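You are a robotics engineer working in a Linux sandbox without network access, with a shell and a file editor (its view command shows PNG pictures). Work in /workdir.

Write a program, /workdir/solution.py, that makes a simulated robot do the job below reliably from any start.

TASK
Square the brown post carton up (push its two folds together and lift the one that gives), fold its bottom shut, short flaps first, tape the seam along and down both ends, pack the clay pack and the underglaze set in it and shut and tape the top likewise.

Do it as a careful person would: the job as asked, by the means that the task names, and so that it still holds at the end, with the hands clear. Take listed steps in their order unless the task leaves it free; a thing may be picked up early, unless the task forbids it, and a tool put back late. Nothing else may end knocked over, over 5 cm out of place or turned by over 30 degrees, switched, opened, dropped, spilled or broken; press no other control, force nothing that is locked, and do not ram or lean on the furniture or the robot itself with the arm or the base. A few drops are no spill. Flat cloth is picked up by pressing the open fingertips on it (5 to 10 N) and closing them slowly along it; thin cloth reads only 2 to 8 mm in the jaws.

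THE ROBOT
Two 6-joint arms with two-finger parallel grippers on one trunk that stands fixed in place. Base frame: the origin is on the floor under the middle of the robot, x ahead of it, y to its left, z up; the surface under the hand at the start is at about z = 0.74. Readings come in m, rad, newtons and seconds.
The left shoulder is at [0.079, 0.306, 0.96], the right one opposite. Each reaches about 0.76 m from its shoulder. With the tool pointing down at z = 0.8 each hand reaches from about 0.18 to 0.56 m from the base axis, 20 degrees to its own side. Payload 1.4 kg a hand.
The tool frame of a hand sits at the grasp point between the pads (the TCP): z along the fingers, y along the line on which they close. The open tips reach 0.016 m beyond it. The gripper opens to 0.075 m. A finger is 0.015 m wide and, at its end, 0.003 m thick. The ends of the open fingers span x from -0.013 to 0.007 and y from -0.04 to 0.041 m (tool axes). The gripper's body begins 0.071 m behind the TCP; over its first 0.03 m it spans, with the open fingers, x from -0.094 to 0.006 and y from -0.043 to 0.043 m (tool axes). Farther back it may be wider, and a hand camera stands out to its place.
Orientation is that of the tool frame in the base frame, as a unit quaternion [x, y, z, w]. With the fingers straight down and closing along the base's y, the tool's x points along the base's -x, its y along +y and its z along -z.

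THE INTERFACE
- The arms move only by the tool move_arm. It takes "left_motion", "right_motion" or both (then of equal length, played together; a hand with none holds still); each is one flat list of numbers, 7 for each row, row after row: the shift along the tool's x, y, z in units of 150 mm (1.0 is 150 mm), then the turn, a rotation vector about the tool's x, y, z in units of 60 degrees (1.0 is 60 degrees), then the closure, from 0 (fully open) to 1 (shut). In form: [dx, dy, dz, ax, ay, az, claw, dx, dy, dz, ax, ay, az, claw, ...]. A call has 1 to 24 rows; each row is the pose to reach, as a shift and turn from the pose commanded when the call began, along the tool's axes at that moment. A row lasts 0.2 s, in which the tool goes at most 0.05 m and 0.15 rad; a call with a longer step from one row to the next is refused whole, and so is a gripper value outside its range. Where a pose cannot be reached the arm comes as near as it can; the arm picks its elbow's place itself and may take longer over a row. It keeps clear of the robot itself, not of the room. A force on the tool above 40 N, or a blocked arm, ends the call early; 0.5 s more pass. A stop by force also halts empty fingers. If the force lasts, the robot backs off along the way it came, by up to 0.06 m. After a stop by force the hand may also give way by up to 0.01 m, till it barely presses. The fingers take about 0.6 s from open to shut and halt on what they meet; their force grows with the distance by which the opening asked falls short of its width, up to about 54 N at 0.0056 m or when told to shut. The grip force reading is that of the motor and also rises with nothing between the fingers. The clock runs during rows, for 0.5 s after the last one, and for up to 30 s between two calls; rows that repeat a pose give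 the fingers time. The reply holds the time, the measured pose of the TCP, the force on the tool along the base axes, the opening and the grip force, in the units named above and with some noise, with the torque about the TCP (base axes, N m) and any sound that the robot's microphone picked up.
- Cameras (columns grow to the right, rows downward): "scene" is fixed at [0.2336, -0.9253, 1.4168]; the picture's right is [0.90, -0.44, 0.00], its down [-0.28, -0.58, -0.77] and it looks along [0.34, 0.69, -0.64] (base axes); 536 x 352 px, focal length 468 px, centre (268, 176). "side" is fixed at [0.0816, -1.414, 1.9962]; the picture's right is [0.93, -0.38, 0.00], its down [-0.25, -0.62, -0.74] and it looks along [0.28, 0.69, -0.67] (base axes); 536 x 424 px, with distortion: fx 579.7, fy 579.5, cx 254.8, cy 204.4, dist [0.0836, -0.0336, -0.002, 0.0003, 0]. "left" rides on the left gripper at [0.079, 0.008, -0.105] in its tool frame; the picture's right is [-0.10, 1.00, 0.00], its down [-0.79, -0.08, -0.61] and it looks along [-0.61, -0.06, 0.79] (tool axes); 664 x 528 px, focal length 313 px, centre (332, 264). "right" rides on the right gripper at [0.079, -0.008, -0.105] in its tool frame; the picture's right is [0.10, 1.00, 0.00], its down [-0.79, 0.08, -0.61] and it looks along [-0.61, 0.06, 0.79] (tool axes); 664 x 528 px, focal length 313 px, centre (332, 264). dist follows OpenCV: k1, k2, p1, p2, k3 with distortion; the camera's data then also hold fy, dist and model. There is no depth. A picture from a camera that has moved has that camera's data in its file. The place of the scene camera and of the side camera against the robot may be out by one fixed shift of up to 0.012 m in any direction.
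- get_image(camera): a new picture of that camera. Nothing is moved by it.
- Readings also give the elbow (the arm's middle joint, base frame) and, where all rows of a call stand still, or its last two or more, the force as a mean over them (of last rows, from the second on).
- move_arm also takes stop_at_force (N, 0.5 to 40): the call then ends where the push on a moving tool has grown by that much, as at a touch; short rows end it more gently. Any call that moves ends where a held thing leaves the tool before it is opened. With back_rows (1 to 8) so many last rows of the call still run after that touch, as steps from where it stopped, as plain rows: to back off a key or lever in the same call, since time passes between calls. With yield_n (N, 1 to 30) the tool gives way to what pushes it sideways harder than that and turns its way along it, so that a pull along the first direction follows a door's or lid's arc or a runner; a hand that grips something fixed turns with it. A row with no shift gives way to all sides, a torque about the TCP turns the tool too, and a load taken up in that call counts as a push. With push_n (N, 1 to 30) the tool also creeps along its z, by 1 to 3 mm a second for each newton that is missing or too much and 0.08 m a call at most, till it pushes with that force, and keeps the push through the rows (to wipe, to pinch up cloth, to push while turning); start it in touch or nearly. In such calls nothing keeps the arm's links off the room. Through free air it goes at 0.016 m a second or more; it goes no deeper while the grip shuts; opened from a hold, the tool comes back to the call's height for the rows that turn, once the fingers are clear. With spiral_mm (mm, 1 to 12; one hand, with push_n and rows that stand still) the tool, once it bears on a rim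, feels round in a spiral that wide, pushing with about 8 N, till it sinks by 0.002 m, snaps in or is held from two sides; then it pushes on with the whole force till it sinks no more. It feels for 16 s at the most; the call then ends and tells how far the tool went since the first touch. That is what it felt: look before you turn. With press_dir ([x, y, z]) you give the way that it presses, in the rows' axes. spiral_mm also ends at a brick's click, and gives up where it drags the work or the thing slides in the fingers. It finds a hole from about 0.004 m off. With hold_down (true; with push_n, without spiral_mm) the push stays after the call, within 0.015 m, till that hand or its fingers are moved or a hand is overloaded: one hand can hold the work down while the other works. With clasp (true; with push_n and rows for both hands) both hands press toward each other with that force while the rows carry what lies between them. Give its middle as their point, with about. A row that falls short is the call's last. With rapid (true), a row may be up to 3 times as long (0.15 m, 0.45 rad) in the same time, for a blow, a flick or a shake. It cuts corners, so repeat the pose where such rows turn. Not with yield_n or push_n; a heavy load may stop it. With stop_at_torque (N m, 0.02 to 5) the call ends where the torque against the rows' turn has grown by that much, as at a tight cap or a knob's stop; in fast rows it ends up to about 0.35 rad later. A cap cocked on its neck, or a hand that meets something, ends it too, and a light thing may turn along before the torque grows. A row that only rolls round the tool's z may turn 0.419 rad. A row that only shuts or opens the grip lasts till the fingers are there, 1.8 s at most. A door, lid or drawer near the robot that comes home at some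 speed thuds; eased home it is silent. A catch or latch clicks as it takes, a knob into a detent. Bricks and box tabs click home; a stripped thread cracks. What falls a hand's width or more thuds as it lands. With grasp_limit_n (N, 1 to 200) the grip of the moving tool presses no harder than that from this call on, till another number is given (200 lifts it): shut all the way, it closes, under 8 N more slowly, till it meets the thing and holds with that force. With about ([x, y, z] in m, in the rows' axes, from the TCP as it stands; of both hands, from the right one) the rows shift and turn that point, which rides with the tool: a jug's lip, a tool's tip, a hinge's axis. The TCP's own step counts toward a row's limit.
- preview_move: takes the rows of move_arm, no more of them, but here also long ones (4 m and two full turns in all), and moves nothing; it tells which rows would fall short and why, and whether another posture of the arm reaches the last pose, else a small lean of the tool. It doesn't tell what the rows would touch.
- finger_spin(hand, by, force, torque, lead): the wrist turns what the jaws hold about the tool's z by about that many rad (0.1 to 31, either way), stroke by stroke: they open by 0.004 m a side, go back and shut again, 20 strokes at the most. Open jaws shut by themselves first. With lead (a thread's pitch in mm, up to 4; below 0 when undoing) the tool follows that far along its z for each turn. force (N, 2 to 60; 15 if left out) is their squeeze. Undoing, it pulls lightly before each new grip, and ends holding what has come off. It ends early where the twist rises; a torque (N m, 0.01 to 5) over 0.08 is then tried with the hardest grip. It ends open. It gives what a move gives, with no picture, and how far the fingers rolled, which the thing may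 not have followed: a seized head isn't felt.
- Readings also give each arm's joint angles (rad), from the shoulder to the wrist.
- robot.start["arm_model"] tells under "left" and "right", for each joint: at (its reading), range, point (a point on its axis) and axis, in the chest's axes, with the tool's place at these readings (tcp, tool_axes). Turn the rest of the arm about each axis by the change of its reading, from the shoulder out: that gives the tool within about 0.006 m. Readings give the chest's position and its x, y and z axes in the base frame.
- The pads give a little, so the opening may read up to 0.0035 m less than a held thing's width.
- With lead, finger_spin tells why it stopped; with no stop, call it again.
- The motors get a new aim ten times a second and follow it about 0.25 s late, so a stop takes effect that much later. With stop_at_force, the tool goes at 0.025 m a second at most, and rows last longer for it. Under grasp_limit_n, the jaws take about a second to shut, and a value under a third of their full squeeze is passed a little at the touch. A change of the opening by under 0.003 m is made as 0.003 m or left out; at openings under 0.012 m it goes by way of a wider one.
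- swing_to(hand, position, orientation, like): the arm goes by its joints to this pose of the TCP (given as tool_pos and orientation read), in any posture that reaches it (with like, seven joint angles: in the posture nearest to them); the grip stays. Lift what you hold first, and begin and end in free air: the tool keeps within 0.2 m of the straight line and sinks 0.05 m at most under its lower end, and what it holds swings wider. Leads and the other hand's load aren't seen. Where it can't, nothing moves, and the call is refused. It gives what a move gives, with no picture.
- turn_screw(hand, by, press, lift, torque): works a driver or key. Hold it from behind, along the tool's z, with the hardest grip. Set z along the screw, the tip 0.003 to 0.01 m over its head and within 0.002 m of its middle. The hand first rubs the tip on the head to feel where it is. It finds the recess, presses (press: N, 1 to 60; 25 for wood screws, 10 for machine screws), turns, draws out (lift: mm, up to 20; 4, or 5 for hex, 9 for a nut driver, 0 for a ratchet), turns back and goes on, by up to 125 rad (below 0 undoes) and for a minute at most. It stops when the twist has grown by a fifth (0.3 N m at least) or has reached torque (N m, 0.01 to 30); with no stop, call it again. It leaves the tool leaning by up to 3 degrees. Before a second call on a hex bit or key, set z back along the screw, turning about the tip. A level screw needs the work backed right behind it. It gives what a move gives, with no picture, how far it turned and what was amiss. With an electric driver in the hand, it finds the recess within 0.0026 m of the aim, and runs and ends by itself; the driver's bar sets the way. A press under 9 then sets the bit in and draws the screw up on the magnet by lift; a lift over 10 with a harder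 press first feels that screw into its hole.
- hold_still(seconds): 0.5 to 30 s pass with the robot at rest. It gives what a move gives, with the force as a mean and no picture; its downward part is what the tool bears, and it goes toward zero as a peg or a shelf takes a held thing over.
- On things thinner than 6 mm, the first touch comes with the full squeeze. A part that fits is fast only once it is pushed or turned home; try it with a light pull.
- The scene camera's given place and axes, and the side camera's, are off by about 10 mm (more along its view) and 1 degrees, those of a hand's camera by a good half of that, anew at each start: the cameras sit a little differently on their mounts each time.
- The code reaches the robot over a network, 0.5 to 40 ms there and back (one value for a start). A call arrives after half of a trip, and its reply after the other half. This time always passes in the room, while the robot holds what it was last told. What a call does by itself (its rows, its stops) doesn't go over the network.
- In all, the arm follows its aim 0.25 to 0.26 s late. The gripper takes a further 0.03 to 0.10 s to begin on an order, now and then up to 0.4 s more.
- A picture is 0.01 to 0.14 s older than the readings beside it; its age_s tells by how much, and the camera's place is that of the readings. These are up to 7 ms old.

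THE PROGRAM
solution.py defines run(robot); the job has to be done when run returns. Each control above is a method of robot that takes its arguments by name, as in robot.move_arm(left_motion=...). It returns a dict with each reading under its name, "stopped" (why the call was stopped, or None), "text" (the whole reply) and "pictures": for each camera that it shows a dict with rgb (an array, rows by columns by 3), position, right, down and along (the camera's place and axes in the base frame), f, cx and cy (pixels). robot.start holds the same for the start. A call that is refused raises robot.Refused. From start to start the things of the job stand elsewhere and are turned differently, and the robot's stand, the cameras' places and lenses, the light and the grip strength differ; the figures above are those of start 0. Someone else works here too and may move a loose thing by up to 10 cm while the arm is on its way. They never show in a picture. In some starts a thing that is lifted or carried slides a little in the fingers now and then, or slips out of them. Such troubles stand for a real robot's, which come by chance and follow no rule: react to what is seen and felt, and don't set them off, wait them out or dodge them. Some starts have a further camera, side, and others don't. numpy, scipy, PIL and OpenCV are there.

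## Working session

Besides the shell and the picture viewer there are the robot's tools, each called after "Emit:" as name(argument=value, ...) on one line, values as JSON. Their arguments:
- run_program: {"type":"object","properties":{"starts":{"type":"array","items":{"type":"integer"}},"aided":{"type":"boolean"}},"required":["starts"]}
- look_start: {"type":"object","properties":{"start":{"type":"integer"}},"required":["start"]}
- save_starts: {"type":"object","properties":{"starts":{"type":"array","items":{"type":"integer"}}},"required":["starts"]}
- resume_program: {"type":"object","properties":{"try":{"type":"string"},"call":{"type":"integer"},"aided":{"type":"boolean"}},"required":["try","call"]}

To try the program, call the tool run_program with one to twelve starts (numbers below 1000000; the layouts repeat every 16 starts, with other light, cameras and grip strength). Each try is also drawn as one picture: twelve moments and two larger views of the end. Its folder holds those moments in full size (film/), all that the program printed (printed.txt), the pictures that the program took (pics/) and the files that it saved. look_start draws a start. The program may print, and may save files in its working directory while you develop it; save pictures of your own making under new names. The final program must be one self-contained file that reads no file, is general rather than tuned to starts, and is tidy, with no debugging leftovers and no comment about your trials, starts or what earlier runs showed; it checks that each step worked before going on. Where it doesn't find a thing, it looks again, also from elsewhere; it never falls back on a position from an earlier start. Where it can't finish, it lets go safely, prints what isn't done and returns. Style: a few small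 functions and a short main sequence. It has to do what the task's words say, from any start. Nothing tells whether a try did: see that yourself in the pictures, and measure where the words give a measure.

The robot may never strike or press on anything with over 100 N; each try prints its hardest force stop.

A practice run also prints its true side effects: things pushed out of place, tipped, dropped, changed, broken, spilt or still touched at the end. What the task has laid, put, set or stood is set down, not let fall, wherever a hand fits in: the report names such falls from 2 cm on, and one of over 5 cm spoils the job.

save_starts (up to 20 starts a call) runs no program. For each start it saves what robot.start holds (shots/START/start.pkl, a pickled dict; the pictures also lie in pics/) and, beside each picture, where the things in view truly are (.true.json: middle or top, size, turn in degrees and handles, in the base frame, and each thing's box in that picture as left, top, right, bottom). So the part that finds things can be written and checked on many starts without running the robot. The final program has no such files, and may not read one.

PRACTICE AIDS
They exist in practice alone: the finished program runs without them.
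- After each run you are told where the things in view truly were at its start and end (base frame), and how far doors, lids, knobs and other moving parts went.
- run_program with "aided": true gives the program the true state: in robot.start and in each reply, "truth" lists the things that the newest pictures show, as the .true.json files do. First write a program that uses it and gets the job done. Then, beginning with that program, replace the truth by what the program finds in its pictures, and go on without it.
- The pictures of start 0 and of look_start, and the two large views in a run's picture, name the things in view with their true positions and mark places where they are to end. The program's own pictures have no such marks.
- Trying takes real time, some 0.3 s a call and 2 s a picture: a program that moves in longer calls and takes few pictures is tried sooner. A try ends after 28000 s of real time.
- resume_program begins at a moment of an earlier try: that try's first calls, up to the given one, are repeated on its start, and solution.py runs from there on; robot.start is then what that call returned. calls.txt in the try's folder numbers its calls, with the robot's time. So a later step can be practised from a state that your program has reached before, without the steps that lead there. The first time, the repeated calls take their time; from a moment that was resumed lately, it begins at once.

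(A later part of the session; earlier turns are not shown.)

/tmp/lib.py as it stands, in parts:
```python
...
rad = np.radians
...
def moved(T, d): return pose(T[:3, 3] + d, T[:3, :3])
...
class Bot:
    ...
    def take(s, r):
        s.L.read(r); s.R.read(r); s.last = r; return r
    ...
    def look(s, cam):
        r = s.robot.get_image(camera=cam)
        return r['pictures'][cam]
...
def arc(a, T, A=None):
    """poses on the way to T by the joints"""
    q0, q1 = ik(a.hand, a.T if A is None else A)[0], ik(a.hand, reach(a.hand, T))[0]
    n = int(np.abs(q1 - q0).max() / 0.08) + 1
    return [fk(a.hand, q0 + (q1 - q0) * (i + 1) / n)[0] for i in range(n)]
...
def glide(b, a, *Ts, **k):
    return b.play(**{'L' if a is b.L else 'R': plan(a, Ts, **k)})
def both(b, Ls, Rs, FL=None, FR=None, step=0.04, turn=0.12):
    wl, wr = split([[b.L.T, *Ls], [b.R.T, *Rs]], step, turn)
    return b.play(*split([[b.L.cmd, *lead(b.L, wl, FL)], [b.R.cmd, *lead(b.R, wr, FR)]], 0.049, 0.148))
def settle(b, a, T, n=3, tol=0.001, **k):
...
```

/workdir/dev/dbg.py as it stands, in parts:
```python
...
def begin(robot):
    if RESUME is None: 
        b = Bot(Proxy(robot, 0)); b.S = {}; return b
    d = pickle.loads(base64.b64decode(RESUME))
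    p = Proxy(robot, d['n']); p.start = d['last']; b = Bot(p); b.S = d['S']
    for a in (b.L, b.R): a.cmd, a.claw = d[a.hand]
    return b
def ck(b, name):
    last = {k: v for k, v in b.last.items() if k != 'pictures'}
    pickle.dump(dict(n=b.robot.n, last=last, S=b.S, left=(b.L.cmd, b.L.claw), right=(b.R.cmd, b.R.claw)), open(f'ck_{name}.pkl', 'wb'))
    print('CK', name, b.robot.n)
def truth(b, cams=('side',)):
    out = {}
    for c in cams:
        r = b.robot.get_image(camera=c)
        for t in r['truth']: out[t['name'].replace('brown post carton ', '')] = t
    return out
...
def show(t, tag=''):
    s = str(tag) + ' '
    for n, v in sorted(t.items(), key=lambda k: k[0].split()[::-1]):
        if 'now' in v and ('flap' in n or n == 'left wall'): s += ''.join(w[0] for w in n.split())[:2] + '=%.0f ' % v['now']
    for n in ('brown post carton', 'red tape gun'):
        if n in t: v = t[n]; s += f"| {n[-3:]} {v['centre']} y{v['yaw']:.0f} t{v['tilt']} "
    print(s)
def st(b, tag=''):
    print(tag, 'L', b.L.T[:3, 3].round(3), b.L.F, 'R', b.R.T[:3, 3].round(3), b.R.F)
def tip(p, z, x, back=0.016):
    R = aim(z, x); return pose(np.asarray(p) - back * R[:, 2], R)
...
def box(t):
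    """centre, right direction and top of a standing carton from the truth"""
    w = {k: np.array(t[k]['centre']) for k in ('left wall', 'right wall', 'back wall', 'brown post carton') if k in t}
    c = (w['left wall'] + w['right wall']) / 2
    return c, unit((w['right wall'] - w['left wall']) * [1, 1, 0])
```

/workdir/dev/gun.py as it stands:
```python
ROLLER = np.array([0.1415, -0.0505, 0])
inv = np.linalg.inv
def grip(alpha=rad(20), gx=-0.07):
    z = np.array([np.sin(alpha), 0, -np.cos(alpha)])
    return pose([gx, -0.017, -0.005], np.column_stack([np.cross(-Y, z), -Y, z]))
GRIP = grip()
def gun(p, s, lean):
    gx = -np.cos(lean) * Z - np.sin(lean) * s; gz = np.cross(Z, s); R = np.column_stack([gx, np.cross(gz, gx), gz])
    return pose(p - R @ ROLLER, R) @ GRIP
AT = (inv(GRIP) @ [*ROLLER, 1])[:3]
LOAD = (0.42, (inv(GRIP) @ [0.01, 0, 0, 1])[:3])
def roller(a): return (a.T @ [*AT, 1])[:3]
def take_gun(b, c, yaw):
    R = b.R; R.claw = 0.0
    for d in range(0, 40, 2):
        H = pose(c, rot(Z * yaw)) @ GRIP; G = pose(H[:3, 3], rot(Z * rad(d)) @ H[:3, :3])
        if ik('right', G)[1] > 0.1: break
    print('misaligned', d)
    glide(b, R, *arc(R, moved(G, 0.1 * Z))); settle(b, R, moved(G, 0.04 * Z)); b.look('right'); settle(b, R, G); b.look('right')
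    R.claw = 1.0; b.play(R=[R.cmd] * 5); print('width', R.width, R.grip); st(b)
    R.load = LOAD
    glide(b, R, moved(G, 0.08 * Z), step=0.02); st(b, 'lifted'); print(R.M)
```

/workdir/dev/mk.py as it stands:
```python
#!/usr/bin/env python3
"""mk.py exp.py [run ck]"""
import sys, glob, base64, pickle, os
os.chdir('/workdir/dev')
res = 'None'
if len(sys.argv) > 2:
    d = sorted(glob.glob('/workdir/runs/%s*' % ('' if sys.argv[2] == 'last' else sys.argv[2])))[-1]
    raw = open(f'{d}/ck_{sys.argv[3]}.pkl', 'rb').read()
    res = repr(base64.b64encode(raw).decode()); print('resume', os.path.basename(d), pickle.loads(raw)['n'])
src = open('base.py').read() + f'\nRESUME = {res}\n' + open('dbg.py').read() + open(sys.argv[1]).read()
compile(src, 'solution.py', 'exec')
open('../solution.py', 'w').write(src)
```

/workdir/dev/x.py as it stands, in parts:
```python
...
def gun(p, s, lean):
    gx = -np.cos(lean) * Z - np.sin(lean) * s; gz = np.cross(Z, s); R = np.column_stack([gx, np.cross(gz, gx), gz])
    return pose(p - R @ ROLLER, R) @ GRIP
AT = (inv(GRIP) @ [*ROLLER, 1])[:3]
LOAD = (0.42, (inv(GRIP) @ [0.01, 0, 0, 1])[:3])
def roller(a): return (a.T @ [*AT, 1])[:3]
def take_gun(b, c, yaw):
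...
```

Emit:
resume_program(try="029_start4", call=158, aided=true)

```text
start 4: the program ran to its end; ended at 682 s after 22 calls; force stops 0; side effects: post carton right bottom is still touched; post carton back bottom is still touched; post carton front bottom is still touched; picture: runs/030_start4/film.png
truly, at the start (base frame, m): brown post carton middle [0.503, -0.067, 0.742], turned -91.0 degrees; clay pack middle [0.441, 0.291, 0.757], turned -136.0 degrees; brown post carton inside top [0.459, -0.066, 0.818], turned -91.0 degrees; underglaze set middle [0.432, 0.163, 0.758], turned 16.0 degrees; red tape gun middle [0.511, -0.511, 0.769], turned 27.0 degrees; brown post carton left bottom flap middle [0.419, -0.03, 0.748], turned to 0.0 degrees (shut 90.0, open 0.0); brown post carton front bottom flap middle [0.415, -0.065, 0.742], turned to 0.0 degrees (shut 90.0, open 0.0); brown post carton left wall middle [0.504, -0.032, 0.748], turned to 2.0 degrees (shut 90.0, open 0.0); brown post carton right bottom flap middle [0.414, -0.25, 0.744], turned to -0.0 degrees (shut 90.0, open 0.0); brown post carton back bottom flap middle [0.411, -0.215, 0.751], turned to 0.0 degrees (shut 90.0, open 0.0); brown post carton right wall middle [0.499, -0.252, 0.744], turned to 2.0 degrees (shut 90.0, open 0.0); brown post carton left top flap middle [0.589, -0.034, 0.748], turned to 0.0 degrees (shut 90.0, open 0.0); brown post carton back wall middle [0.5, -0.217, 0.751], turned to 178.0 degrees (shut 90.0, open 0.0); brown post carton front top flap middle [0.592, -0.069, 0.742], turned to 0.0 degrees (shut 90.0, open 0.0); cloths class drawer middle [0.434, -0.892, 1.005], slid to 0.0 (shut 0.0, open 0.176); kidneys class drawer middle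 [0.434, -0.892, 0.897], slid to 0.0 (shut 0.0, open 0.176)
truly, at the end (base frame, m): brown post carton middle [0.384, -0.089, 0.866], turned -83.0 degrees; clay pack middle [0.441, 0.291, 0.757], turned -136.0 degrees; brown post carton inside top [0.46, -0.08, 0.911], turned -83.0 degrees; underglaze set middle [0.432, 0.164, 0.758], turned 16.0 degrees; brown post carton right bottom flap middle [0.469, -0.153, 0.909], turned to 96.0 degrees (shut 90.0, open 0.0); brown post carton right wall middle [0.474, -0.191, 0.866], turned to 90.1 degrees (shut 90.0, open 0.0); brown post carton back bottom flap middle [0.518, -0.073, 0.95], turned to 29.8 degrees (shut 90.0, open 0.0); brown post carton front bottom flap middle [0.417, -0.085, 0.935], turned to 61.4 degrees (shut 90.0, open 0.0); brown post carton left bottom flap middle [0.452, -0.007, 0.915], turned to 87.8 degrees (shut 90.0, open 0.0); brown post carton left wall middle [0.447, 0.031, 0.866], turned to 90.1 degrees (shut 90.0, open 0.0); brown post carton back wall middle [0.537, -0.071, 0.866], turned to 89.9 degrees (shut 90.0, open 0.0); brown post carton front top flap middle [0.384, -0.089, 0.778], turned to 0.2 degrees (shut 90.0, open 0.0); brown post carton right top flap middle [0.473, -0.191, 0.781], turned to -0.0 degrees (shut 90.0, open 0.0); brown post carton back top flap middle [0.535, -0.071, 0.778], turned to 2.9 degrees (shut 90.0, open 0.0); carton leaflet middle [0.826, -0.261, 0.873], turned -86.0 degrees; red tape gun middle [0.511, -0.511, 0.769], turned 27.0 degrees
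truly, parts that move: brown post carton left bottom flap turns from 90 (shut) to 0 (open) degrees: 0 at the start, 0 to 90 on the way, 87.8 at the end; brown post carton front bottom flap turns from 90 (shut) to 0 (open) degrees: 0 at the start, 0 to 90.3 on the way, 61.4 at the end; brown post carton left wall turns from 90 (shut) to 0 (open) degrees: 2 at the start, 2 to 91.9 on the way, 90.1 at the end; brown post carton right bottom flap turns from 90 (shut) to 0 (open) degrees: -0 at the start, -0 to 107.8 on the way, 96 at the end; brown post carton back bottom flap turns from 90 (shut) to 0 (open) degrees: 0 at the start, 0 to 84.1 on the way, 29.8 at the end; brown post carton right wall turns from 90 (shut) to 0 (open) degrees: 2 at the start, 2 to 91.9 on the way, 90.1 at the end; brown post carton left top flap turns from 90 (shut) to 0 (open) degrees: 0 at the start, 0 to 0 on the way, -0 at the end; brown post carton back wall turns from 90 (shut) to 0 (open) degrees: 178 at the start, 88.1 to 178 on the way, 89.9 at the end
 L [ 0.403 -0.061  1.005] [-2.7  4.1 -2.7] R [ 0.47  -0.106  1.015] [-2.2 -3.9 -1.3]
free bb=41 fb=44 lb=89 rb=90 bt=2 ft=0 lt=-0 rt=-0 lw=87 | ton [0.363, -0.071, 0.866] y-92 t90 
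 L [ 0.415 -0.01   0.932] [1.  0.6 8.5] R [ 0.444 -0.163  0.921] [ 0.3 -1.3  7.7]
down bb=43 fb=90 lb=90 rb=108 bt=5 ft=-2 lt=-0 rt=-0 lw=88 | ton [0.371, -0.067, 0.866] y-94 t90 | gun [0.511, -0.511, 0.769] y27 t0 
 L [ 0.403 -0.023  0.933] [4.1 0.8 4.2] R [ 0.467 -0.145  0.92 ] [-5.1 -2.4  3. ]
turned bb=35 fb=90 lb=90 rb=103 bt=0 ft=-1 lt=-0 rt=-0 lw=88 | ton [0.377, -0.085, 0.866] y-82 t90 
CK held 165
 L [ 0.385 -0.038  1.   ] [-0.4  0.9 -0.8] R [ 0.487 -0.132  1.004] [-1.5  0.3  0.6]
free bb=33 fb=53 lb=88 rb=90 bt=0 ft=-0 lt=-0 rt=-0 lw=89 | ton [0.378, -0.087, 0.866] y-82 t90 
CK free171 171
 L [ 0.385 -0.037  1.004] [-0.9  1.  -0.2] R [ 0.487 -0.133  1.001] [-2.6 -1.5 -0.4]
free bb=32 fb=53 lb=87 rb=90 bt=2 ft=-1 lt=-0 rt=-0 lw=90 | ton [0.385, -0.091, 0.866] y-82 t90 
CK free178 178
 L [ 0.366 -0.017  0.903] [1.1 0.  1.5] R [ 0.483 -0.14   0.925] [ 1.2 -0.1  8.3]
down bb=30 fb=61 lb=88 rb=96 bt=3 ft=0 lt=-0 rt=-0 lw=90 | ton [0.384, -0.089, 0.866] y-83 t90 
CK end 180
```

```bash
cd /workdir; python3 dev/mon.py last 'scene@-6:' 6 1.3 200,40,360,230
```

```text
/workdir/runs/030_start4 6 (247, 1248, 3)
```

View /workdir/v/a.png

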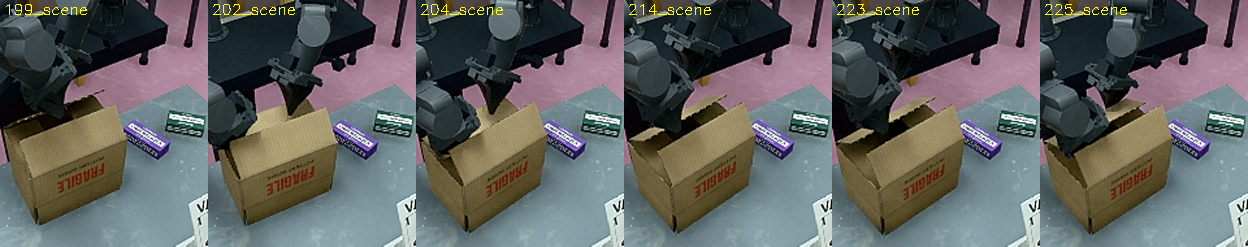

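```bash
cd /workdir/dev; cat > h5.py <<'E'
def run(robot):
    b = begin(robot); R, L = b.R, b.L
    def see(tag, cams=('scene',)): st(b); t = truth(b, cams); show(t, tag); return t
    both(b, [moved(L.T, 0.01 * Z), moved(L.T, 0.09 * Z - 0.02 * X)], [moved(R.T, 0.01 * Z), moved(R.T, 0.09 * Z + 0.02 * X)], step=0.015)
    L.claw = 0.0
    both(b, [moved(L.T, 0.06 * Y + 0.02 * Z)], [moved(R.T, -0.2 * Y + 0.02 * Z)])
    t = see('free', ('scene', 'side')); c, u = box(t); v = np.cross(Z, u); c[2] = 0; print(c, u)
    H = lambda h: tip(c - 0.07 * u + (0.93 + h) * Z, 0.7 * u - 0.7 * Z, -Z)
    settle(b, L, H(0.07)); b.look('left')
    glide(b, L, H(0.03), F=-4 * Z, step=0.01); see('half')
    L.claw = 0.3
    glide(b, L, H(0.0), H(-0.008), F=-13 * Z, step=0.01); t = see('held', ('scene', 'side')); b.look('left')
    c, u = box(t); c[2] = 0; print(c, u); b.S.update(c=c, u=u)
    take_gun(b, [0.511, -0.511, 0.769], rad(27))
    s = -u
    G = gun(c - 0.16 * s + 0.86 * Z, s, rad(-10))
    glide(b, R, moved(R.T, 0.15 * Z)); glide(b, R, *arc(R, moved(G, -0.08 * s + 0.03 * Z))); settle(b, R, G); see('ready', ('scene', 'side'))
    ck(b, 'ready')
E
cat gun.py h5.py > x.py; python3 mk.py x.py 029 long
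```

```text
resume 029_start4 158
```

Emit:
resume_program(try="029_start4", call=158, aided=true)

```text
start 4: the program ran to its end; ended at 459 s after 31 calls; force stops 0; side effects: post carton back bottom is still touched; post carton front bottom is still touched; post gun is still touched; picture: runs/031_start4/film.png
truly, at the start (base frame, m): brown post carton middle [0.503, -0.067, 0.742], turned -91.0 degrees; clay pack middle [0.441, 0.291, 0.757], turned -136.0 degrees; brown post carton inside top [0.459, -0.066, 0.818], turned -91.0 degrees; underglaze set middle [0.432, 0.163, 0.758], turned 16.0 degrees; red tape gun middle [0.511, -0.511, 0.769], turned 27.0 degrees; brown post carton left bottom flap middle [0.419, -0.03, 0.748], turned to 0.0 degrees (shut 90.0, open 0.0); brown post carton front bottom flap middle [0.415, -0.065, 0.742], turned to 0.0 degrees (shut 90.0, open 0.0); brown post carton left wall middle [0.504, -0.032, 0.748], turned to 2.0 degrees (shut 90.0, open 0.0); brown post carton right bottom flap middle [0.414, -0.25, 0.744], turned to -0.0 degrees (shut 90.0, open 0.0); brown post carton back bottom flap middle [0.411, -0.215, 0.751], turned to 0.0 degrees (shut 90.0, open 0.0); brown post carton right wall middle [0.499, -0.252, 0.744], turned to 2.0 degrees (shut 90.0, open 0.0); brown post carton left top flap middle [0.589, -0.034, 0.748], turned to 0.0 degrees (shut 90.0, open 0.0); brown post carton back wall middle [0.5, -0.217, 0.751], turned to 178.0 degrees (shut 90.0, open 0.0); brown post carton front top flap middle [0.592, -0.069, 0.742], turned to 0.0 degrees (shut 90.0, open 0.0); cloths class drawer middle [0.434, -0.892, 1.005], slid to 0.0 (shut 0.0, open 0.176); kidneys class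 drawer middle [0.434, -0.892, 0.897], slid to 0.0 (shut 0.0, open 0.176)
truly, at the end (base frame, m): brown post carton middle [0.363, -0.086, 0.866], turned -90.0 degrees; clay pack middle [0.441, 0.291, 0.757], turned -136.0 degrees; brown post carton inside top [0.44, -0.085, 0.911], turned -90.0 degrees; underglaze set middle [0.432, 0.164, 0.758], turned 16.0 degrees; brown post carton left bottom flap middle [0.44, -0.011, 0.913], turned to 90.1 degrees (shut 90.0, open 0.0); brown post carton left wall middle [0.44, 0.027, 0.866], turned to 90.2 degrees (shut 90.0, open 0.0); red tape gun middle [0.442, -0.322, 0.989], turned 83.0 degrees; brown post carton front bottom flap middle [0.402, -0.085, 0.917], turned to 90.3 degrees (shut 90.0, open 0.0); brown post carton back bottom flap middle [0.479, -0.085, 0.917], turned to 90.3 degrees (shut 90.0, open 0.0); brown post carton back wall middle [0.517, -0.085, 0.866], turned to 89.8 degrees (shut 90.0, open 0.0); brown post carton right bottom flap middle [0.44, -0.159, 0.913], turned to 90.2 degrees (shut 90.0, open 0.0); brown post carton front top flap middle [0.362, -0.086, 0.778], turned to -1.5 degrees (shut 90.0, open 0.0); brown post carton back top flap middle [0.515, -0.085, 0.778], turned to 3.1 degrees (shut 90.0, open 0.0); brown post carton right wall middle [0.441, -0.197, 0.866], turned to 90.2 degrees (shut 90.0, open 0.0); brown post carton right top flap middle [0.44, -0.197, 0.781], turned to -0.0 degrees (shut 90.0, open 0.0); mould leaflet middle [0.811, 0.185, 0.873], turned 90.0 degrees
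truly, parts that move: brown post carton left bottom flap turns from 90 (shut) to 0 (open) degrees: 0 at the start, 0 to 90.1 on the way, 90.1 at the end; brown post carton front bottom flap turns from 90 (shut) to 0 (open) degrees: 0 at the start, 0 to 90.3 on the way, 90.3 at the end; brown post carton left wall turns from 90 (shut) to 0 (open) degrees: 2 at the start, 2 to 90.4 on the way, 90.2 at the end; brown post carton right bottom flap turns from 90 (shut) to 0 (open) degrees: -0 at the start, -0 to 90.3 on the way, 90.2 at the end; brown post carton back bottom flap turns from 90 (shut) to 0 (open) degrees: 0 at the start, 0 to 90.3 on the way, 90.3 at the end; brown post carton right wall turns from 90 (shut) to 0 (open) degrees: 2 at the start, 2 to 90.4 on the way, 90.2 at the end; brown post carton left top flap turns from 90 (shut) to 0 (open) degrees: 0 at the start, 0 to 0 on the way, 0 at the end; brown post carton back wall turns from 90 (shut) to 0 (open) degrees: 178 at the start, 89.6 to 178 on the way, 89.8 at the end
 L [ 0.395 -0.011  1.044] [ 1.8 -2.7  1.7] R [ 0.465 -0.304  1.044] [ 4.4 -1.7  2.3]
free bb=42 fb=44 lb=87 rb=90 bt=2 ft=0 rt=-0 lw=90 | ton [0.361, -0.086, 0.866] y-90 t90 | gun [0.511, -0.511, 0.769] y27 t0 
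[ 0.438 -0.085  0.   ] [ 0. -1.  0.]
 L [0.437 0.    0.965] [ 2.3 -1.3  2.7] R [ 0.465 -0.304  1.044] [ 2.1 -0.2  1. ]
half bb=53 fb=52 lb=87 rb=90 bt=1 ft=0 rt=-0 lw=90 | ton [0.361, -0.085, 0.866] y-90 t90 | gun [0.511, -0.511, 0.769] y27 t0 
 L [0.433 0.006 0.931] [ 0.8  2.2 17.2] R [ 0.465 -0.304  1.044] [ 2.2 -1.1  0.7]
held bb=90 fb=90 lb=90 rb=90 bt=3 ft=-1 rt=-0 lw=90 | ton [0.363, -0.085, 0.866] y-90 t90 | gun [0.511, -0.511, 0.769] y27 t0 
[ 0.44  -0.085  0.   ] [ 0. -1.  0.]
misaligned 0
width 0.0218 57.7
 L [0.434 0.006 0.931] [-0.4  1.8 16. ] R [ 0.458 -0.56   0.764] [-1.3  0.4  0.2]
lifted L [0.434 0.006 0.931] [-1.2  2.2 16.3] R [ 0.456 -0.559  0.842] [ 0.7  0.2 -5.6]
[-0.31  0.26 -0.03]
 L [0.434 0.005 0.931] [-1.   1.7 16.8] R [ 0.445 -0.315  1.062] [ 2.9 -0.8 -1.9]
ready bb=90 fb=90 lb=90 rb=90 bt=3 ft=-2 rt=-0 lw=90 | ton [0.363, -0.086, 0.866] y-90 t90 | gun [0.442, -0.322, 0.989] y83 t91 
CK ready 189
```

```bash
cd /workdir; python3 dev/mon.py last 'left@-2:,scene@-1:,side@-1:' 2 1
```

```text
/workdir/runs/031_start4 4 (1056, 1328, 3)
```

View /workdir/v/a.png

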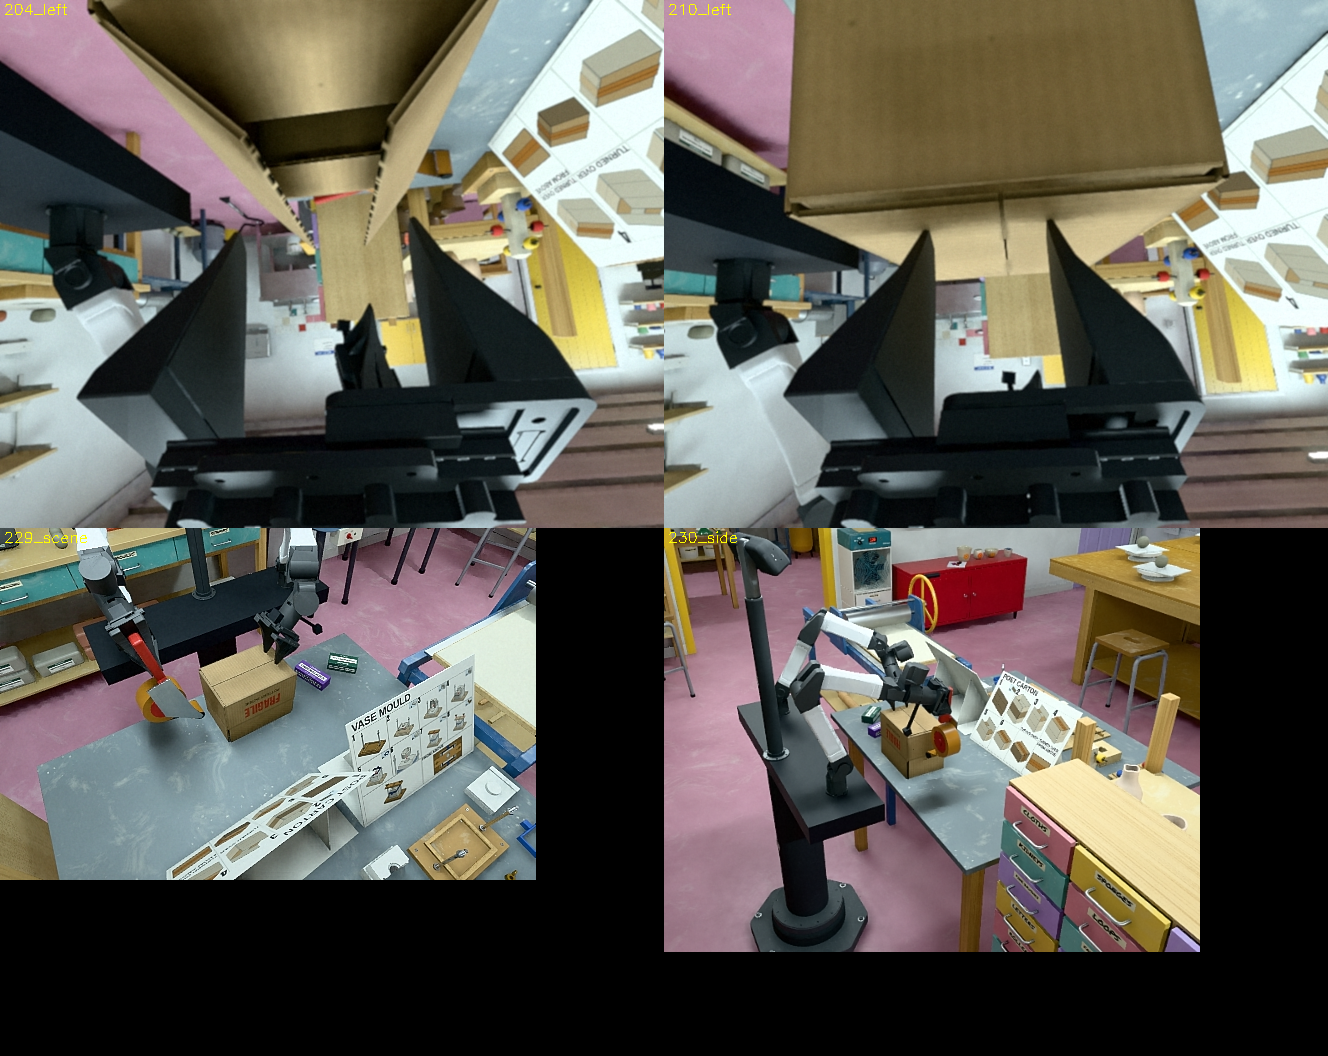

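```bash
cd /workdir/dev; cat > h6.py <<'E'
def run(robot):
    b = begin(robot); R, L = b.R, b.L; R.load = LOAD
    def see(tag, cams=('scene',)): print(tag, 'roller', roller(R), 'F', R.F, 'LF', L.F); t = truth(b, cams); show(t, tag); return t
    c, u = b.S['c'], b.S['u']; s = -u
    G = lambda a, z, l: gun(c + a * s + z * Z, s, rad(l))
    def go(*A, F): glide(b, R, *[G(*a) for a in A], F=F, at=AT, step=0.008, turn=0.05)
    go((-0.128, 0.855, -10), F=0 * s); go((-0.124, 0.855, -10), F=5 * s); see('wall')
    b.take(b.robot.hold_still(seconds=1))
    go((-0.124, 0.89, -5), F=5 * s + 1 * Z); see('up')
    go((-0.124, 0.919, 0), F=5 * s + 1 * Z); see('corner')
    go((-0.120, 0.928, 10), F=3 * s - 2 * Z); go((-0.11, 0.931, 20), F=2 * s - 5 * Z); see('top'); b.look('left')
    go((-0.06, 0.931, 25), F=1.5 * s - 5 * Z); see('on'); b.look('left')
    go((-0.02, 0.931, 25), F=1.5 * s - 5 * Z); see('mid', ('scene', 'side')); b.look('left')
    ck(b, 'mid')
E
cat gun.py h6.py > x.py; python3 mk.py x.py 031 ready
```

```text
resume 031_start4 189
```

Emit:
resume_program(try="031_start4", call=189, aided=true)

```text
start 4: the program ran to its end; ended at 473 s after 19 calls; force stops 0; side effects: post carton back bottom is still touched; post carton front bottom is still touched; post gun is still touched; picture: runs/032_start4/film.png
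truly, at the start (base frame, m): brown post carton middle [0.503, -0.067, 0.742], turned -91.0 degrees; clay pack middle [0.441, 0.291, 0.757], turned -136.0 degrees; brown post carton inside top [0.459, -0.066, 0.818], turned -91.0 degrees; underglaze set middle [0.432, 0.163, 0.758], turned 16.0 degrees; red tape gun middle [0.511, -0.511, 0.769], turned 27.0 degrees; brown post carton left bottom flap middle [0.419, -0.03, 0.748], turned to 0.0 degrees (shut 90.0, open 0.0); brown post carton front bottom flap middle [0.415, -0.065, 0.742], turned to 0.0 degrees (shut 90.0, open 0.0); brown post carton left wall middle [0.504, -0.032, 0.748], turned to 2.0 degrees (shut 90.0, open 0.0); brown post carton right bottom flap middle [0.414, -0.25, 0.744], turned to -0.0 degrees (shut 90.0, open 0.0); brown post carton back bottom flap middle [0.411, -0.215, 0.751], turned to 0.0 degrees (shut 90.0, open 0.0); brown post carton right wall middle [0.499, -0.252, 0.744], turned to 2.0 degrees (shut 90.0, open 0.0); brown post carton left top flap middle [0.589, -0.034, 0.748], turned to 0.0 degrees (shut 90.0, open 0.0); brown post carton back wall middle [0.5, -0.217, 0.751], turned to 178.0 degrees (shut 90.0, open 0.0); brown post carton front top flap middle [0.592, -0.069, 0.742], turned to 0.0 degrees (shut 90.0, open 0.0); cloths class drawer middle [0.434, -0.892, 1.005], slid to 0.0 (shut 0.0, open 0.176); kidneys class drawer middle [0.434, -0.892, 0.897], slid to 0.0 (shut 0.0, open 0.176)
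truly, at the end (base frame, m): brown post carton middle [0.364, -0.086, 0.866], turned -90.0 degrees; clay pack middle [0.441, 0.291, 0.757], turned -136.0 degrees; brown post carton inside top [0.44, -0.085, 0.911], turned -90.0 degrees; underglaze set middle [0.432, 0.164, 0.758], turned 16.0 degrees; brown post carton left bottom flap middle [0.441, -0.011, 0.913], turned to 90.1 degrees (shut 90.0, open 0.0); brown post carton left wall middle [0.44, 0.027, 0.866], turned to 90.2 degrees (shut 90.0, open 0.0); red tape gun middle [0.45, -0.083, 1.08], turned -84.0 degrees; brown post carton front bottom flap middle [0.402, -0.085, 0.917], turned to 90.3 degrees (shut 90.0, open 0.0); brown post carton back bottom flap middle [0.479, -0.085, 0.917], turned to 90.3 degrees (shut 90.0, open 0.0); brown post carton back wall middle [0.517, -0.085, 0.866], turned to 89.8 degrees (shut 90.0, open 0.0); brown post carton right bottom flap middle [0.44, -0.159, 0.913], turned to 90.2 degrees (shut 90.0, open 0.0); brown post carton front top flap middle [0.363, -0.086, 0.778], turned to -1.6 degrees (shut 90.0, open 0.0); brown post carton back top flap middle [0.515, -0.085, 0.778], turned to 3.1 degrees (shut 90.0, open 0.0); brown post carton right wall middle [0.441, -0.197, 0.866], turned to 90.2 degrees (shut 90.0, open 0.0); brown post carton right top flap middle [0.441, -0.197, 0.781], turned to -0.0 degrees (shut 90.0, open 0.0); mould leaflet middle [0.811, 0.185, 0.873], turned 90.0 degrees
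truly, parts that move: brown post carton left bottom flap turns from 90 (shut) to 0 (open) degrees: 0 at the start, 0 to 90.1 on the way, 90.1 at the end; brown post carton front bottom flap turns from 90 (shut) to 0 (open) degrees: 0 at the start, 0 to 90.3 on the way, 90.3 at the end; brown post carton left wall turns from 90 (shut) to 0 (open) degrees: 2 at the start, 2 to 90.4 on the way, 90.2 at the end; brown post carton right bottom flap turns from 90 (shut) to 0 (open) degrees: -0 at the start, -0 to 90.3 on the way, 90.2 at the end; brown post carton back bottom flap turns from 90 (shut) to 0 (open) degrees: 0 at the start, 0 to 90.3 on the way, 90.3 at the end; brown post carton right wall turns from 90 (shut) to 0 (open) degrees: 2 at the start, 2 to 90.4 on the way, 90.2 at the end; brown post carton left top flap turns from 90 (shut) to 0 (open) degrees: 0 at the start, 0 to 0 on the way, 0 at the end; brown post carton back wall turns from 90 (shut) to 0 (open) degrees: 178 at the start, 89.6 to 178 on the way, 89.8 at the end
wall roller [ 0.438  -0.2002  0.8556] F [-1.6 -3.8 -6. ] LF [-0.5  1.3 15.8]
wall bb=90 fb=90 lb=90 rb=90 bt=3 ft=-2 rt=-0 lw=90 | ton [0.363, -0.086, 0.866] y-90 t90 | gun [0.44, -0.284, 0.982] y87 t91 
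NOTE 194 heard: rip
up roller [ 0.446  -0.1992  0.8951] F [-2.3 -5.8 -6.5] LF [-0.1  2.2 16.5]
up bb=90 fb=90 lb=90 rb=90 bt=3 ft=-2 rt=-0 lw=90 | ton [0.364, -0.085, 0.866] y-90 t90 | gun [0.445, -0.273, 1.027] y69 t92 
NOTE 196 heard: rip
corner roller [ 0.4504 -0.1523  0.9419] F [-1.7  0.5 -4.6] LF [-1.3  1.9 16.1]
corner bb=90 fb=90 lb=90 rb=90 bt=3 ft=-2 rt=-0 lw=90 | ton [0.364, -0.086, 0.866] y-90 t90 | gun [0.449, -0.224, 1.073] y59 t94 
NOTE 198 heard: rip
NOTE 199 heard: rip
top roller [ 0.448  -0.1483  0.9313] F [ 1.1 -0.1 -0.1] LF [-0.6  2.6 17. ]
top bb=90 fb=90 lb=90 rb=90 bt=3 ft=-2 rt=-0 lw=90 | ton [0.364, -0.086, 0.866] y-90 t90 | gun [0.451, -0.168, 1.081] y-77 t92 
NOTE 202 heard: rip
on roller [ 0.4472 -0.1232  0.9299] F [-0.4 -2.2 -0.6] LF [-0.4  1.9 15.7]
on bb=90 fb=90 lb=90 rb=90 bt=3 ft=-2 rt=-0 lw=90 | ton [0.364, -0.086, 0.866] y-90 t90 | gun [0.45, -0.122, 1.08] y-83 t91 
NOTE 205 heard: rip
mid roller [ 0.4457 -0.0836  0.93  ] F [ 1.2 -1.2  1. ] LF [ 0.3  1.6 16.1]
mid bb=90 fb=90 lb=90 rb=90 bt=3 ft=-2 rt=-0 lw=90 | ton [0.364, -0.086, 0.866] y-90 t90 | gun [0.45, -0.083, 1.08] y-84 t91 
CK mid 208
```

```bash
cd /workdir; python3 dev/mon.py last 'scene@-6:' 3 2.2 130,50,330,230
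```

```text
/workdir/runs/032_start4 6 (792, 1320, 3)
```

View /workdir/v/a.png

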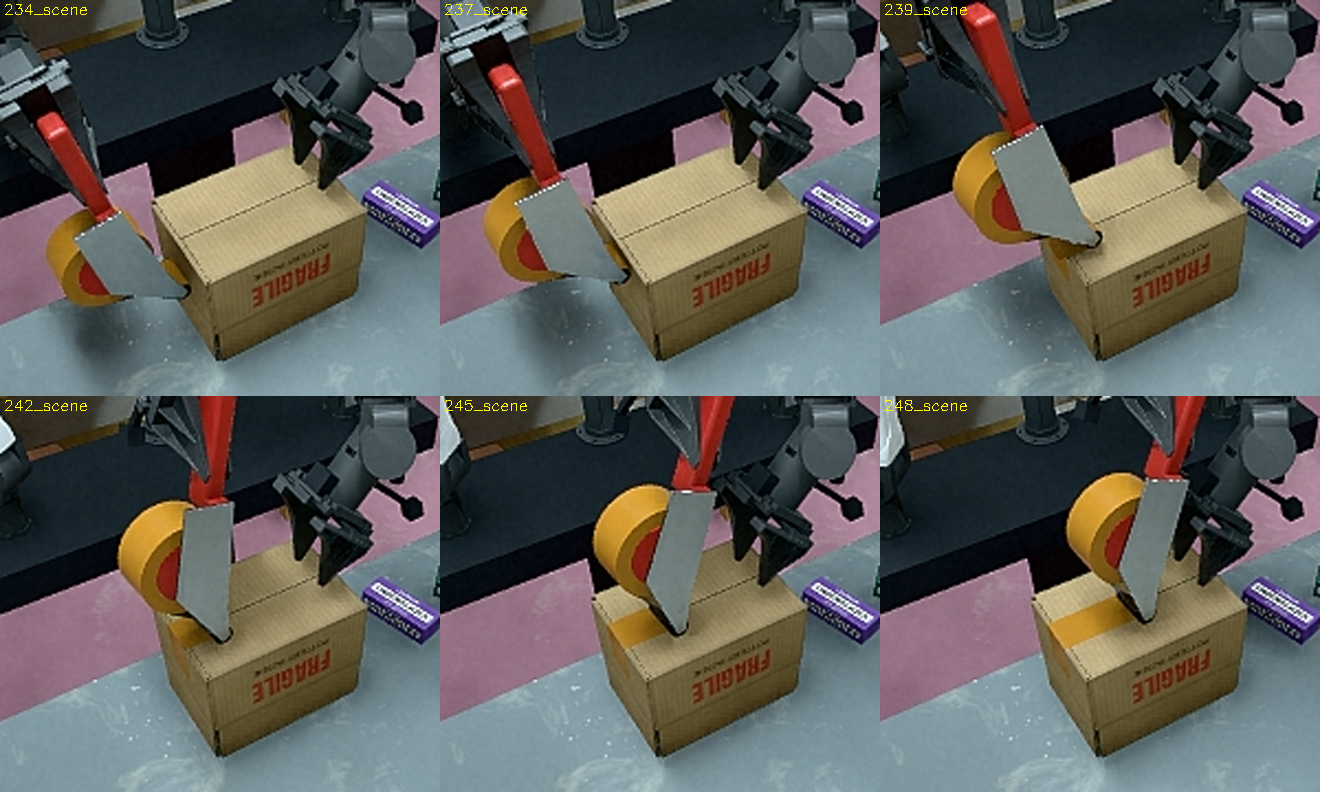

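```bash
cd /workdir/dev; cat > h7.py <<'E'
def run(robot):
    b = begin(robot); R, L = b.R, b.L
    def see(tag, cams=('scene',)): print(tag, 'roller', roller(R), 'F', R.F, 'LF', L.F); t = truth(b, cams); show(t, tag); return t
    both(b, [moved(L.T, 0.01 * Z), moved(L.T, 0.09 * Z - 0.02 * X)], [moved(R.T, 0.01 * Z), moved(R.T, 0.09 * Z + 0.02 * X)], step=0.015)
    L.claw = 0.0
    both(b, [moved(L.T, 0.08 * Y + 0.02 * Z)], [moved(R.T, -0.25 * Y + 0.02 * Z)])
    W = lambda y, z: tip([0.438, y, z], -Y - 0.9 * Z, -Z)
    glide(b, L, W(0.07, 0.98), W(0.06, 0.87), W(-0.10, 0.87), W(-0.06, 0.87), W(-0.06, 1.02), step=0.02)
    t = see('free', ('scene', 'side')); c, u = box(t); v = np.cross(Z, u); c[2] = 0; print(c, u)
    H = lambda h: tip(c - 0.07 * u + (0.93 + h) * Z, 0.7 * u - 0.7 * Z, -Z)
    settle(b, L, H(0.07))
    glide(b, L, H(0.03), F=-4 * Z, step=0.01)
    L.claw = 0.3
    glide(b, L, H(0.0), H(-0.008), F=-13 * Z, step=0.01); t = see('held', ('scene', 'side'))
    c, u = box(t); c[2] = 0; print(c, u); b.S.update(c=c, u=u)
    take_gun(b, [0.511, -0.511, 0.769], rad(27))
    s = -u
    G = lambda a, z, l: gun(c + a * s + z * Z, s, rad(l))
    glide(b, R, moved(R.T, 0.15 * Z)); glide(b, R, *arc(R, G(-0.22, 0.89, -10))); settle(b, R, G(-0.16, 0.855, -10))
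    ck(b, 'ready')
    def go(*A, F): glide(b, R, *[G(*a) for a in A], F=F, at=AT, step=0.008, turn=0.05)
    go((-0.128, 0.855, -10), F=0 * s); go((-0.124, 0.855, -10), F=4 * s); see('wall')
    go((-0.124, 0.90, -5), F=3 * s + 2 * Z); see('up')
    go((-0.124, 0.919, 0), F=1.5 * s + 2 * Z)
    go((-0.120, 0.928, 10), (-0.11, 0.931, 20), F=1.5 * s - 1 * Z); see('top')
    go((-0.02, 0.931, 25), F=1.0 * s - 5 * Z); see('mid'); b.look('left')
    ck(b, 'mid')
    glide(b, L, moved(L.T, 0.02 * Z), moved(L.T, 0.04 * Z + 0.1 * s), moved(L.T, 0.05 * Z + 0.3 * s + 0.05 * X), step=0.03); see('let go')
    go((0.05, 0.931, 40), F=1.0 * s - 5 * Z); see('on')
    go((0.10, 0.931, 60), F=1.0 * s - 4 * Z); see('end')
    ck(b, 'end')
    go((0.115, 0.929, 65), (0.123, 0.922, 70), (0.126, 0.91, 70), F=-1.5 * Z); see('round')
    go((0.124, 0.88, 70), F=-1.5 * Z); see('down')
    go((0.124, 0.85, 70), F=-1.5 * Z); see('down'); b.look('left')
    ck(b, 'down')
E
cat gun.py h7.py > x.py; python3 mk.py x.py 029 long
```

```text
resume 029_start4 158
```

Emit:
resume_program(try="029_start4", call=158, aided=true)

```text
start 4: the program ran to its end; ended at 500 s after 57 calls; force stops 0; side effects: post gun is still touched; picture: runs/033_start4/film.png
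truly, at the start (base frame, m): brown post carton middle [0.503, -0.067, 0.742], turned -91.0 degrees; clay pack middle [0.441, 0.291, 0.757], turned -136.0 degrees; brown post carton inside top [0.459, -0.066, 0.818], turned -91.0 degrees; underglaze set middle [0.432, 0.163, 0.758], turned 16.0 degrees; red tape gun middle [0.511, -0.511, 0.769], turned 27.0 degrees; brown post carton left bottom flap middle [0.419, -0.03, 0.748], turned to 0.0 degrees (shut 90.0, open 0.0); brown post carton front bottom flap middle [0.415, -0.065, 0.742], turned to 0.0 degrees (shut 90.0, open 0.0); brown post carton left wall middle [0.504, -0.032, 0.748], turned to 2.0 degrees (shut 90.0, open 0.0); brown post carton right bottom flap middle [0.414, -0.25, 0.744], turned to -0.0 degrees (shut 90.0, open 0.0); brown post carton back bottom flap middle [0.411, -0.215, 0.751], turned to 0.0 degrees (shut 90.0, open 0.0); brown post carton right wall middle [0.499, -0.252, 0.744], turned to 2.0 degrees (shut 90.0, open 0.0); brown post carton left top flap middle [0.589, -0.034, 0.748], turned to 0.0 degrees (shut 90.0, open 0.0); brown post carton back wall middle [0.5, -0.217, 0.751], turned to 178.0 degrees (shut 90.0, open 0.0); brown post carton front top flap middle [0.592, -0.069, 0.742], turned to 0.0 degrees (shut 90.0, open 0.0); cloths class drawer middle [0.434, -0.892, 1.005], slid to 0.0 (shut 0.0, open 0.176); kidneys class drawer middle [0.434, -0.892, 0.897], slid to 0.0 (shut 0.0, open 0.176)
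truly, at the end (base frame, m): brown post carton middle [0.363, -0.217, 0.866], turned -89.0 degrees; clay pack middle [0.441, 0.291, 0.757], turned -136.0 degrees; brown post carton inside top [0.44, -0.216, 0.911], turned -89.0 degrees; underglaze set middle [0.432, 0.164, 0.758], turned 16.0 degrees; red tape gun middle [0.449, 0.023, 0.947], turned -87.0 degrees; brown post carton left wall middle [0.438, -0.104, 0.866], turned to 90.0 degrees (shut 90.0, open 0.0); brown post carton left bottom flap middle [0.439, -0.143, 0.913], turned to 90.0 degrees (shut 90.0, open 0.0); brown post carton left top flap middle [0.438, -0.104, 0.782], turned to -0.0 degrees (shut 90.0, open 0.0); brown post carton back bottom flap middle [0.478, -0.216, 0.917], turned to 90.3 degrees (shut 90.0, open 0.0); brown post carton front bottom flap middle [0.401, -0.217, 0.917], turned to 90.3 degrees (shut 90.0, open 0.0); brown post carton back wall middle [0.516, -0.215, 0.866], turned to 90.0 degrees (shut 90.0, open 0.0); brown post carton back top flap middle [0.516, -0.215, 0.778], turned to 1.4 degrees (shut 90.0, open 0.0); mould leaflet middle [0.811, 0.185, 0.873], turned 90.0 degrees; brown post carton front top flap middle [0.363, -0.217, 0.778], turned to -0.1 degrees (shut 90.0, open 0.0); brown post carton right bottom flap middle [0.441, -0.29, 0.913], turned to 90.2 degrees (shut 90.0, open 0.0); brown post carton right wall middle [0.441, -0.328, 0.866], turned to 90.0 degrees (shut 90.0, open 0.0)
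truly, parts that move: brown post carton left bottom flap turns from 90 (shut) to 0 (open) degrees: 0 at the start, 0 to 90.2 on the way, 90 at the end; brown post carton front bottom flap turns from 90 (shut) to 0 (open) degrees: 0 at the start, 0 to 90.3 on the way, 90.3 at the end; brown post carton left wall turns from 90 (shut) to 0 (open) degrees: 2 at the start, 2 to 90.4 on the way, 90 at the end; brown post carton right bottom flap turns from 90 (shut) to 0 (open) degrees: -0 at the start, -0 to 90.3 on the way, 90.2 at the end; brown post carton back bottom flap turns from 90 (shut) to 0 (open) degrees: 0 at the start, 0 to 90.3 on the way, 90.3 at the end; brown post carton right wall turns from 90 (shut) to 0 (open) degrees: 2 at the start, 2 to 90.4 on the way, 90 at the end; brown post carton left top flap turns from 90 (shut) to 0 (open) degrees: 0 at the start, 0 to 0 on the way, -0 at the end; brown post carton back wall turns from 90 (shut) to 0 (open) degrees: 178 at the start, 89.6 to 178 on the way, 90 at the end
 rb=90 bt=2 ft=-0 rt=-0 lw=90 | ton [0.363, -0.212, 0.866] y-89 t90 | gun [0.511, -0.511, 0.769] y27 t0 
[ 0.4395 -0.211   0.    ] [ 0.0134 -0.9999  0.    ]
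misaligned 0
width 0.0218 57.3
 L [ 0.435 -0.12   0.931] [-1.7  2.1 12.9] R [ 0.456 -0.559  0.763] [0.  0.1 0. ]
lifted L [ 0.435 -0.12   0.931] [-1.9  1.8 14.2] R [ 0.458 -0.557  0.842] [-0.2  0.7 -6.7]
[-0.27  0.26 -0.03]
CK ready 191
wall roller [ 0.44   -0.331   0.8571] F [ 2.3 -6.2 -2.6] LF [-1.4  1.8 13.1]
wall bb=90 fb=90 lb=90 rb=90 bt=2 ft=-0 rt=-0 | ton [0.363, -0.213, 0.866] y-89 t90 | gun [0.441, -0.411, 0.985] y81 t92 
up roller [ 0.4519 -0.3314  0.912 ] F [ 0.2 -3.7 -5.3] LF [-0.7  2.2 14.1]
up bb=90 fb=90 lb=90 rb=90 bt=2 ft=-0 rt=-0 | ton [0.363, -0.213, 0.866] y-89 t90 | gun [0.447, -0.4, 1.045] y53 t94 
top roller [ 0.4475 -0.3013  0.9325] F [-1.  -2.3 -3.6] LF [-1.8  1.6 13.9]
top bb=90 fb=90 lb=90 rb=90 bt=2 ft=-1 rt=-0 | ton [0.363, -0.213, 0.866] y-89 t90 | gun [0.447, -0.31, 1.081] y-79 t92 
NOTE 200 heard: rip, rip
mid roller [ 0.4422 -0.2266  0.9299] F [-0.2 -2.  -1.4] LF [-1.1  1.4 12.4]
mid bb=90 fb=90 lb=90 rb=90 bt=2 ft=-1 rt=-0 | ton [0.363, -0.213, 0.866] y-89 t90 | gun [0.445, -0.218, 1.08] y-84 t91 
CK mid 202
let go roller [ 0.4422 -0.2258  0.93  ] F [-1.4 -1.6 -0.4] LF [-4.1 -0.3 -1.5]
let go bb=90 fb=90 lb=90 rb=90 bt=2 ft=-0 rt=-0 lw=90 | ton [0.363, -0.213, 0.866] y-89 t90 | gun [0.445, -0.217, 1.08] y-84 t91 
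NOTE 205 heard: rip, rip
on roller [ 0.4419 -0.1508  0.9284] F [-0.4 -4.  -0.8] LF [-2.9 -1.  -1.2]
on bb=90 fb=90 lb=90 rb=90 bt=2 ft=-0 rt=-0 lw=90 | ton [0.363, -0.213, 0.866] y-89 t90 | gun [0.446, -0.106, 1.07] y-85 t90 
NOTE 207 heard: rip, rip, rip
end roller [ 0.4404 -0.1016  0.9264] F [-0.7 -6.6 -2.3] LF [-3.2  0.  -1.6]
end bb=90 fb=90 lb=90 rb=90 bt=2 ft=-0 lw=90 | ton [0.363, -0.213, 0.866] y-89 t90 | gun [0.447, -0.011, 1.044] y-86 t90 
CK end 208
round roller [ 0.4372 -0.0858  0.9217] F [-3.2 -9.7  1.5] LF [ 0.2  7.  -4.7]
round bb=90 fb=90 lb=90 rb=90 bt=2 ft=-0 lw=90 | ton [0.363, -0.213, 0.866] y-89 t90 | gun [0.444, 0.013, 1.031] y-89 t95 
down roller [ 0.4431 -0.073   0.8931] F [-2.1 -8.3  4.3] LF [ 0.7  5.8 -6.6]
down bb=90 fb=90 lb=90 rb=90 bt=1 ft=-0 lw=90 | ton [0.363, -0.217, 0.866] y-89 t90 | gun [0.445, 0.017, 1.01] y-89 t98 
down roller [ 0.4396 -0.0828  0.8452] F [-1.5 -2.1 -1.4] LF [-2.8  1.2 -3.3]
down bb=90 fb=90 lb=90 rb=90 bt=1 ft=-0 lw=90 | ton [0.363, -0.217, 0.866] y-89 t90 | gun [0.449, 0.023, 0.947] y-87 t92 
CK down 215
```

```bash
cd /workdir; python3 dev/mon.py last 'scene@-6:' 3 1.9 100,50,330,250; cp v/a.png v/b.png;  python3 dev/mon.py last 'left@-2:' 2 0.8
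```

```text
/workdir/runs/033_start4 6 (760, 1311, 3)
/workdir/runs/033_start4 2 (422, 1062, 3)
```

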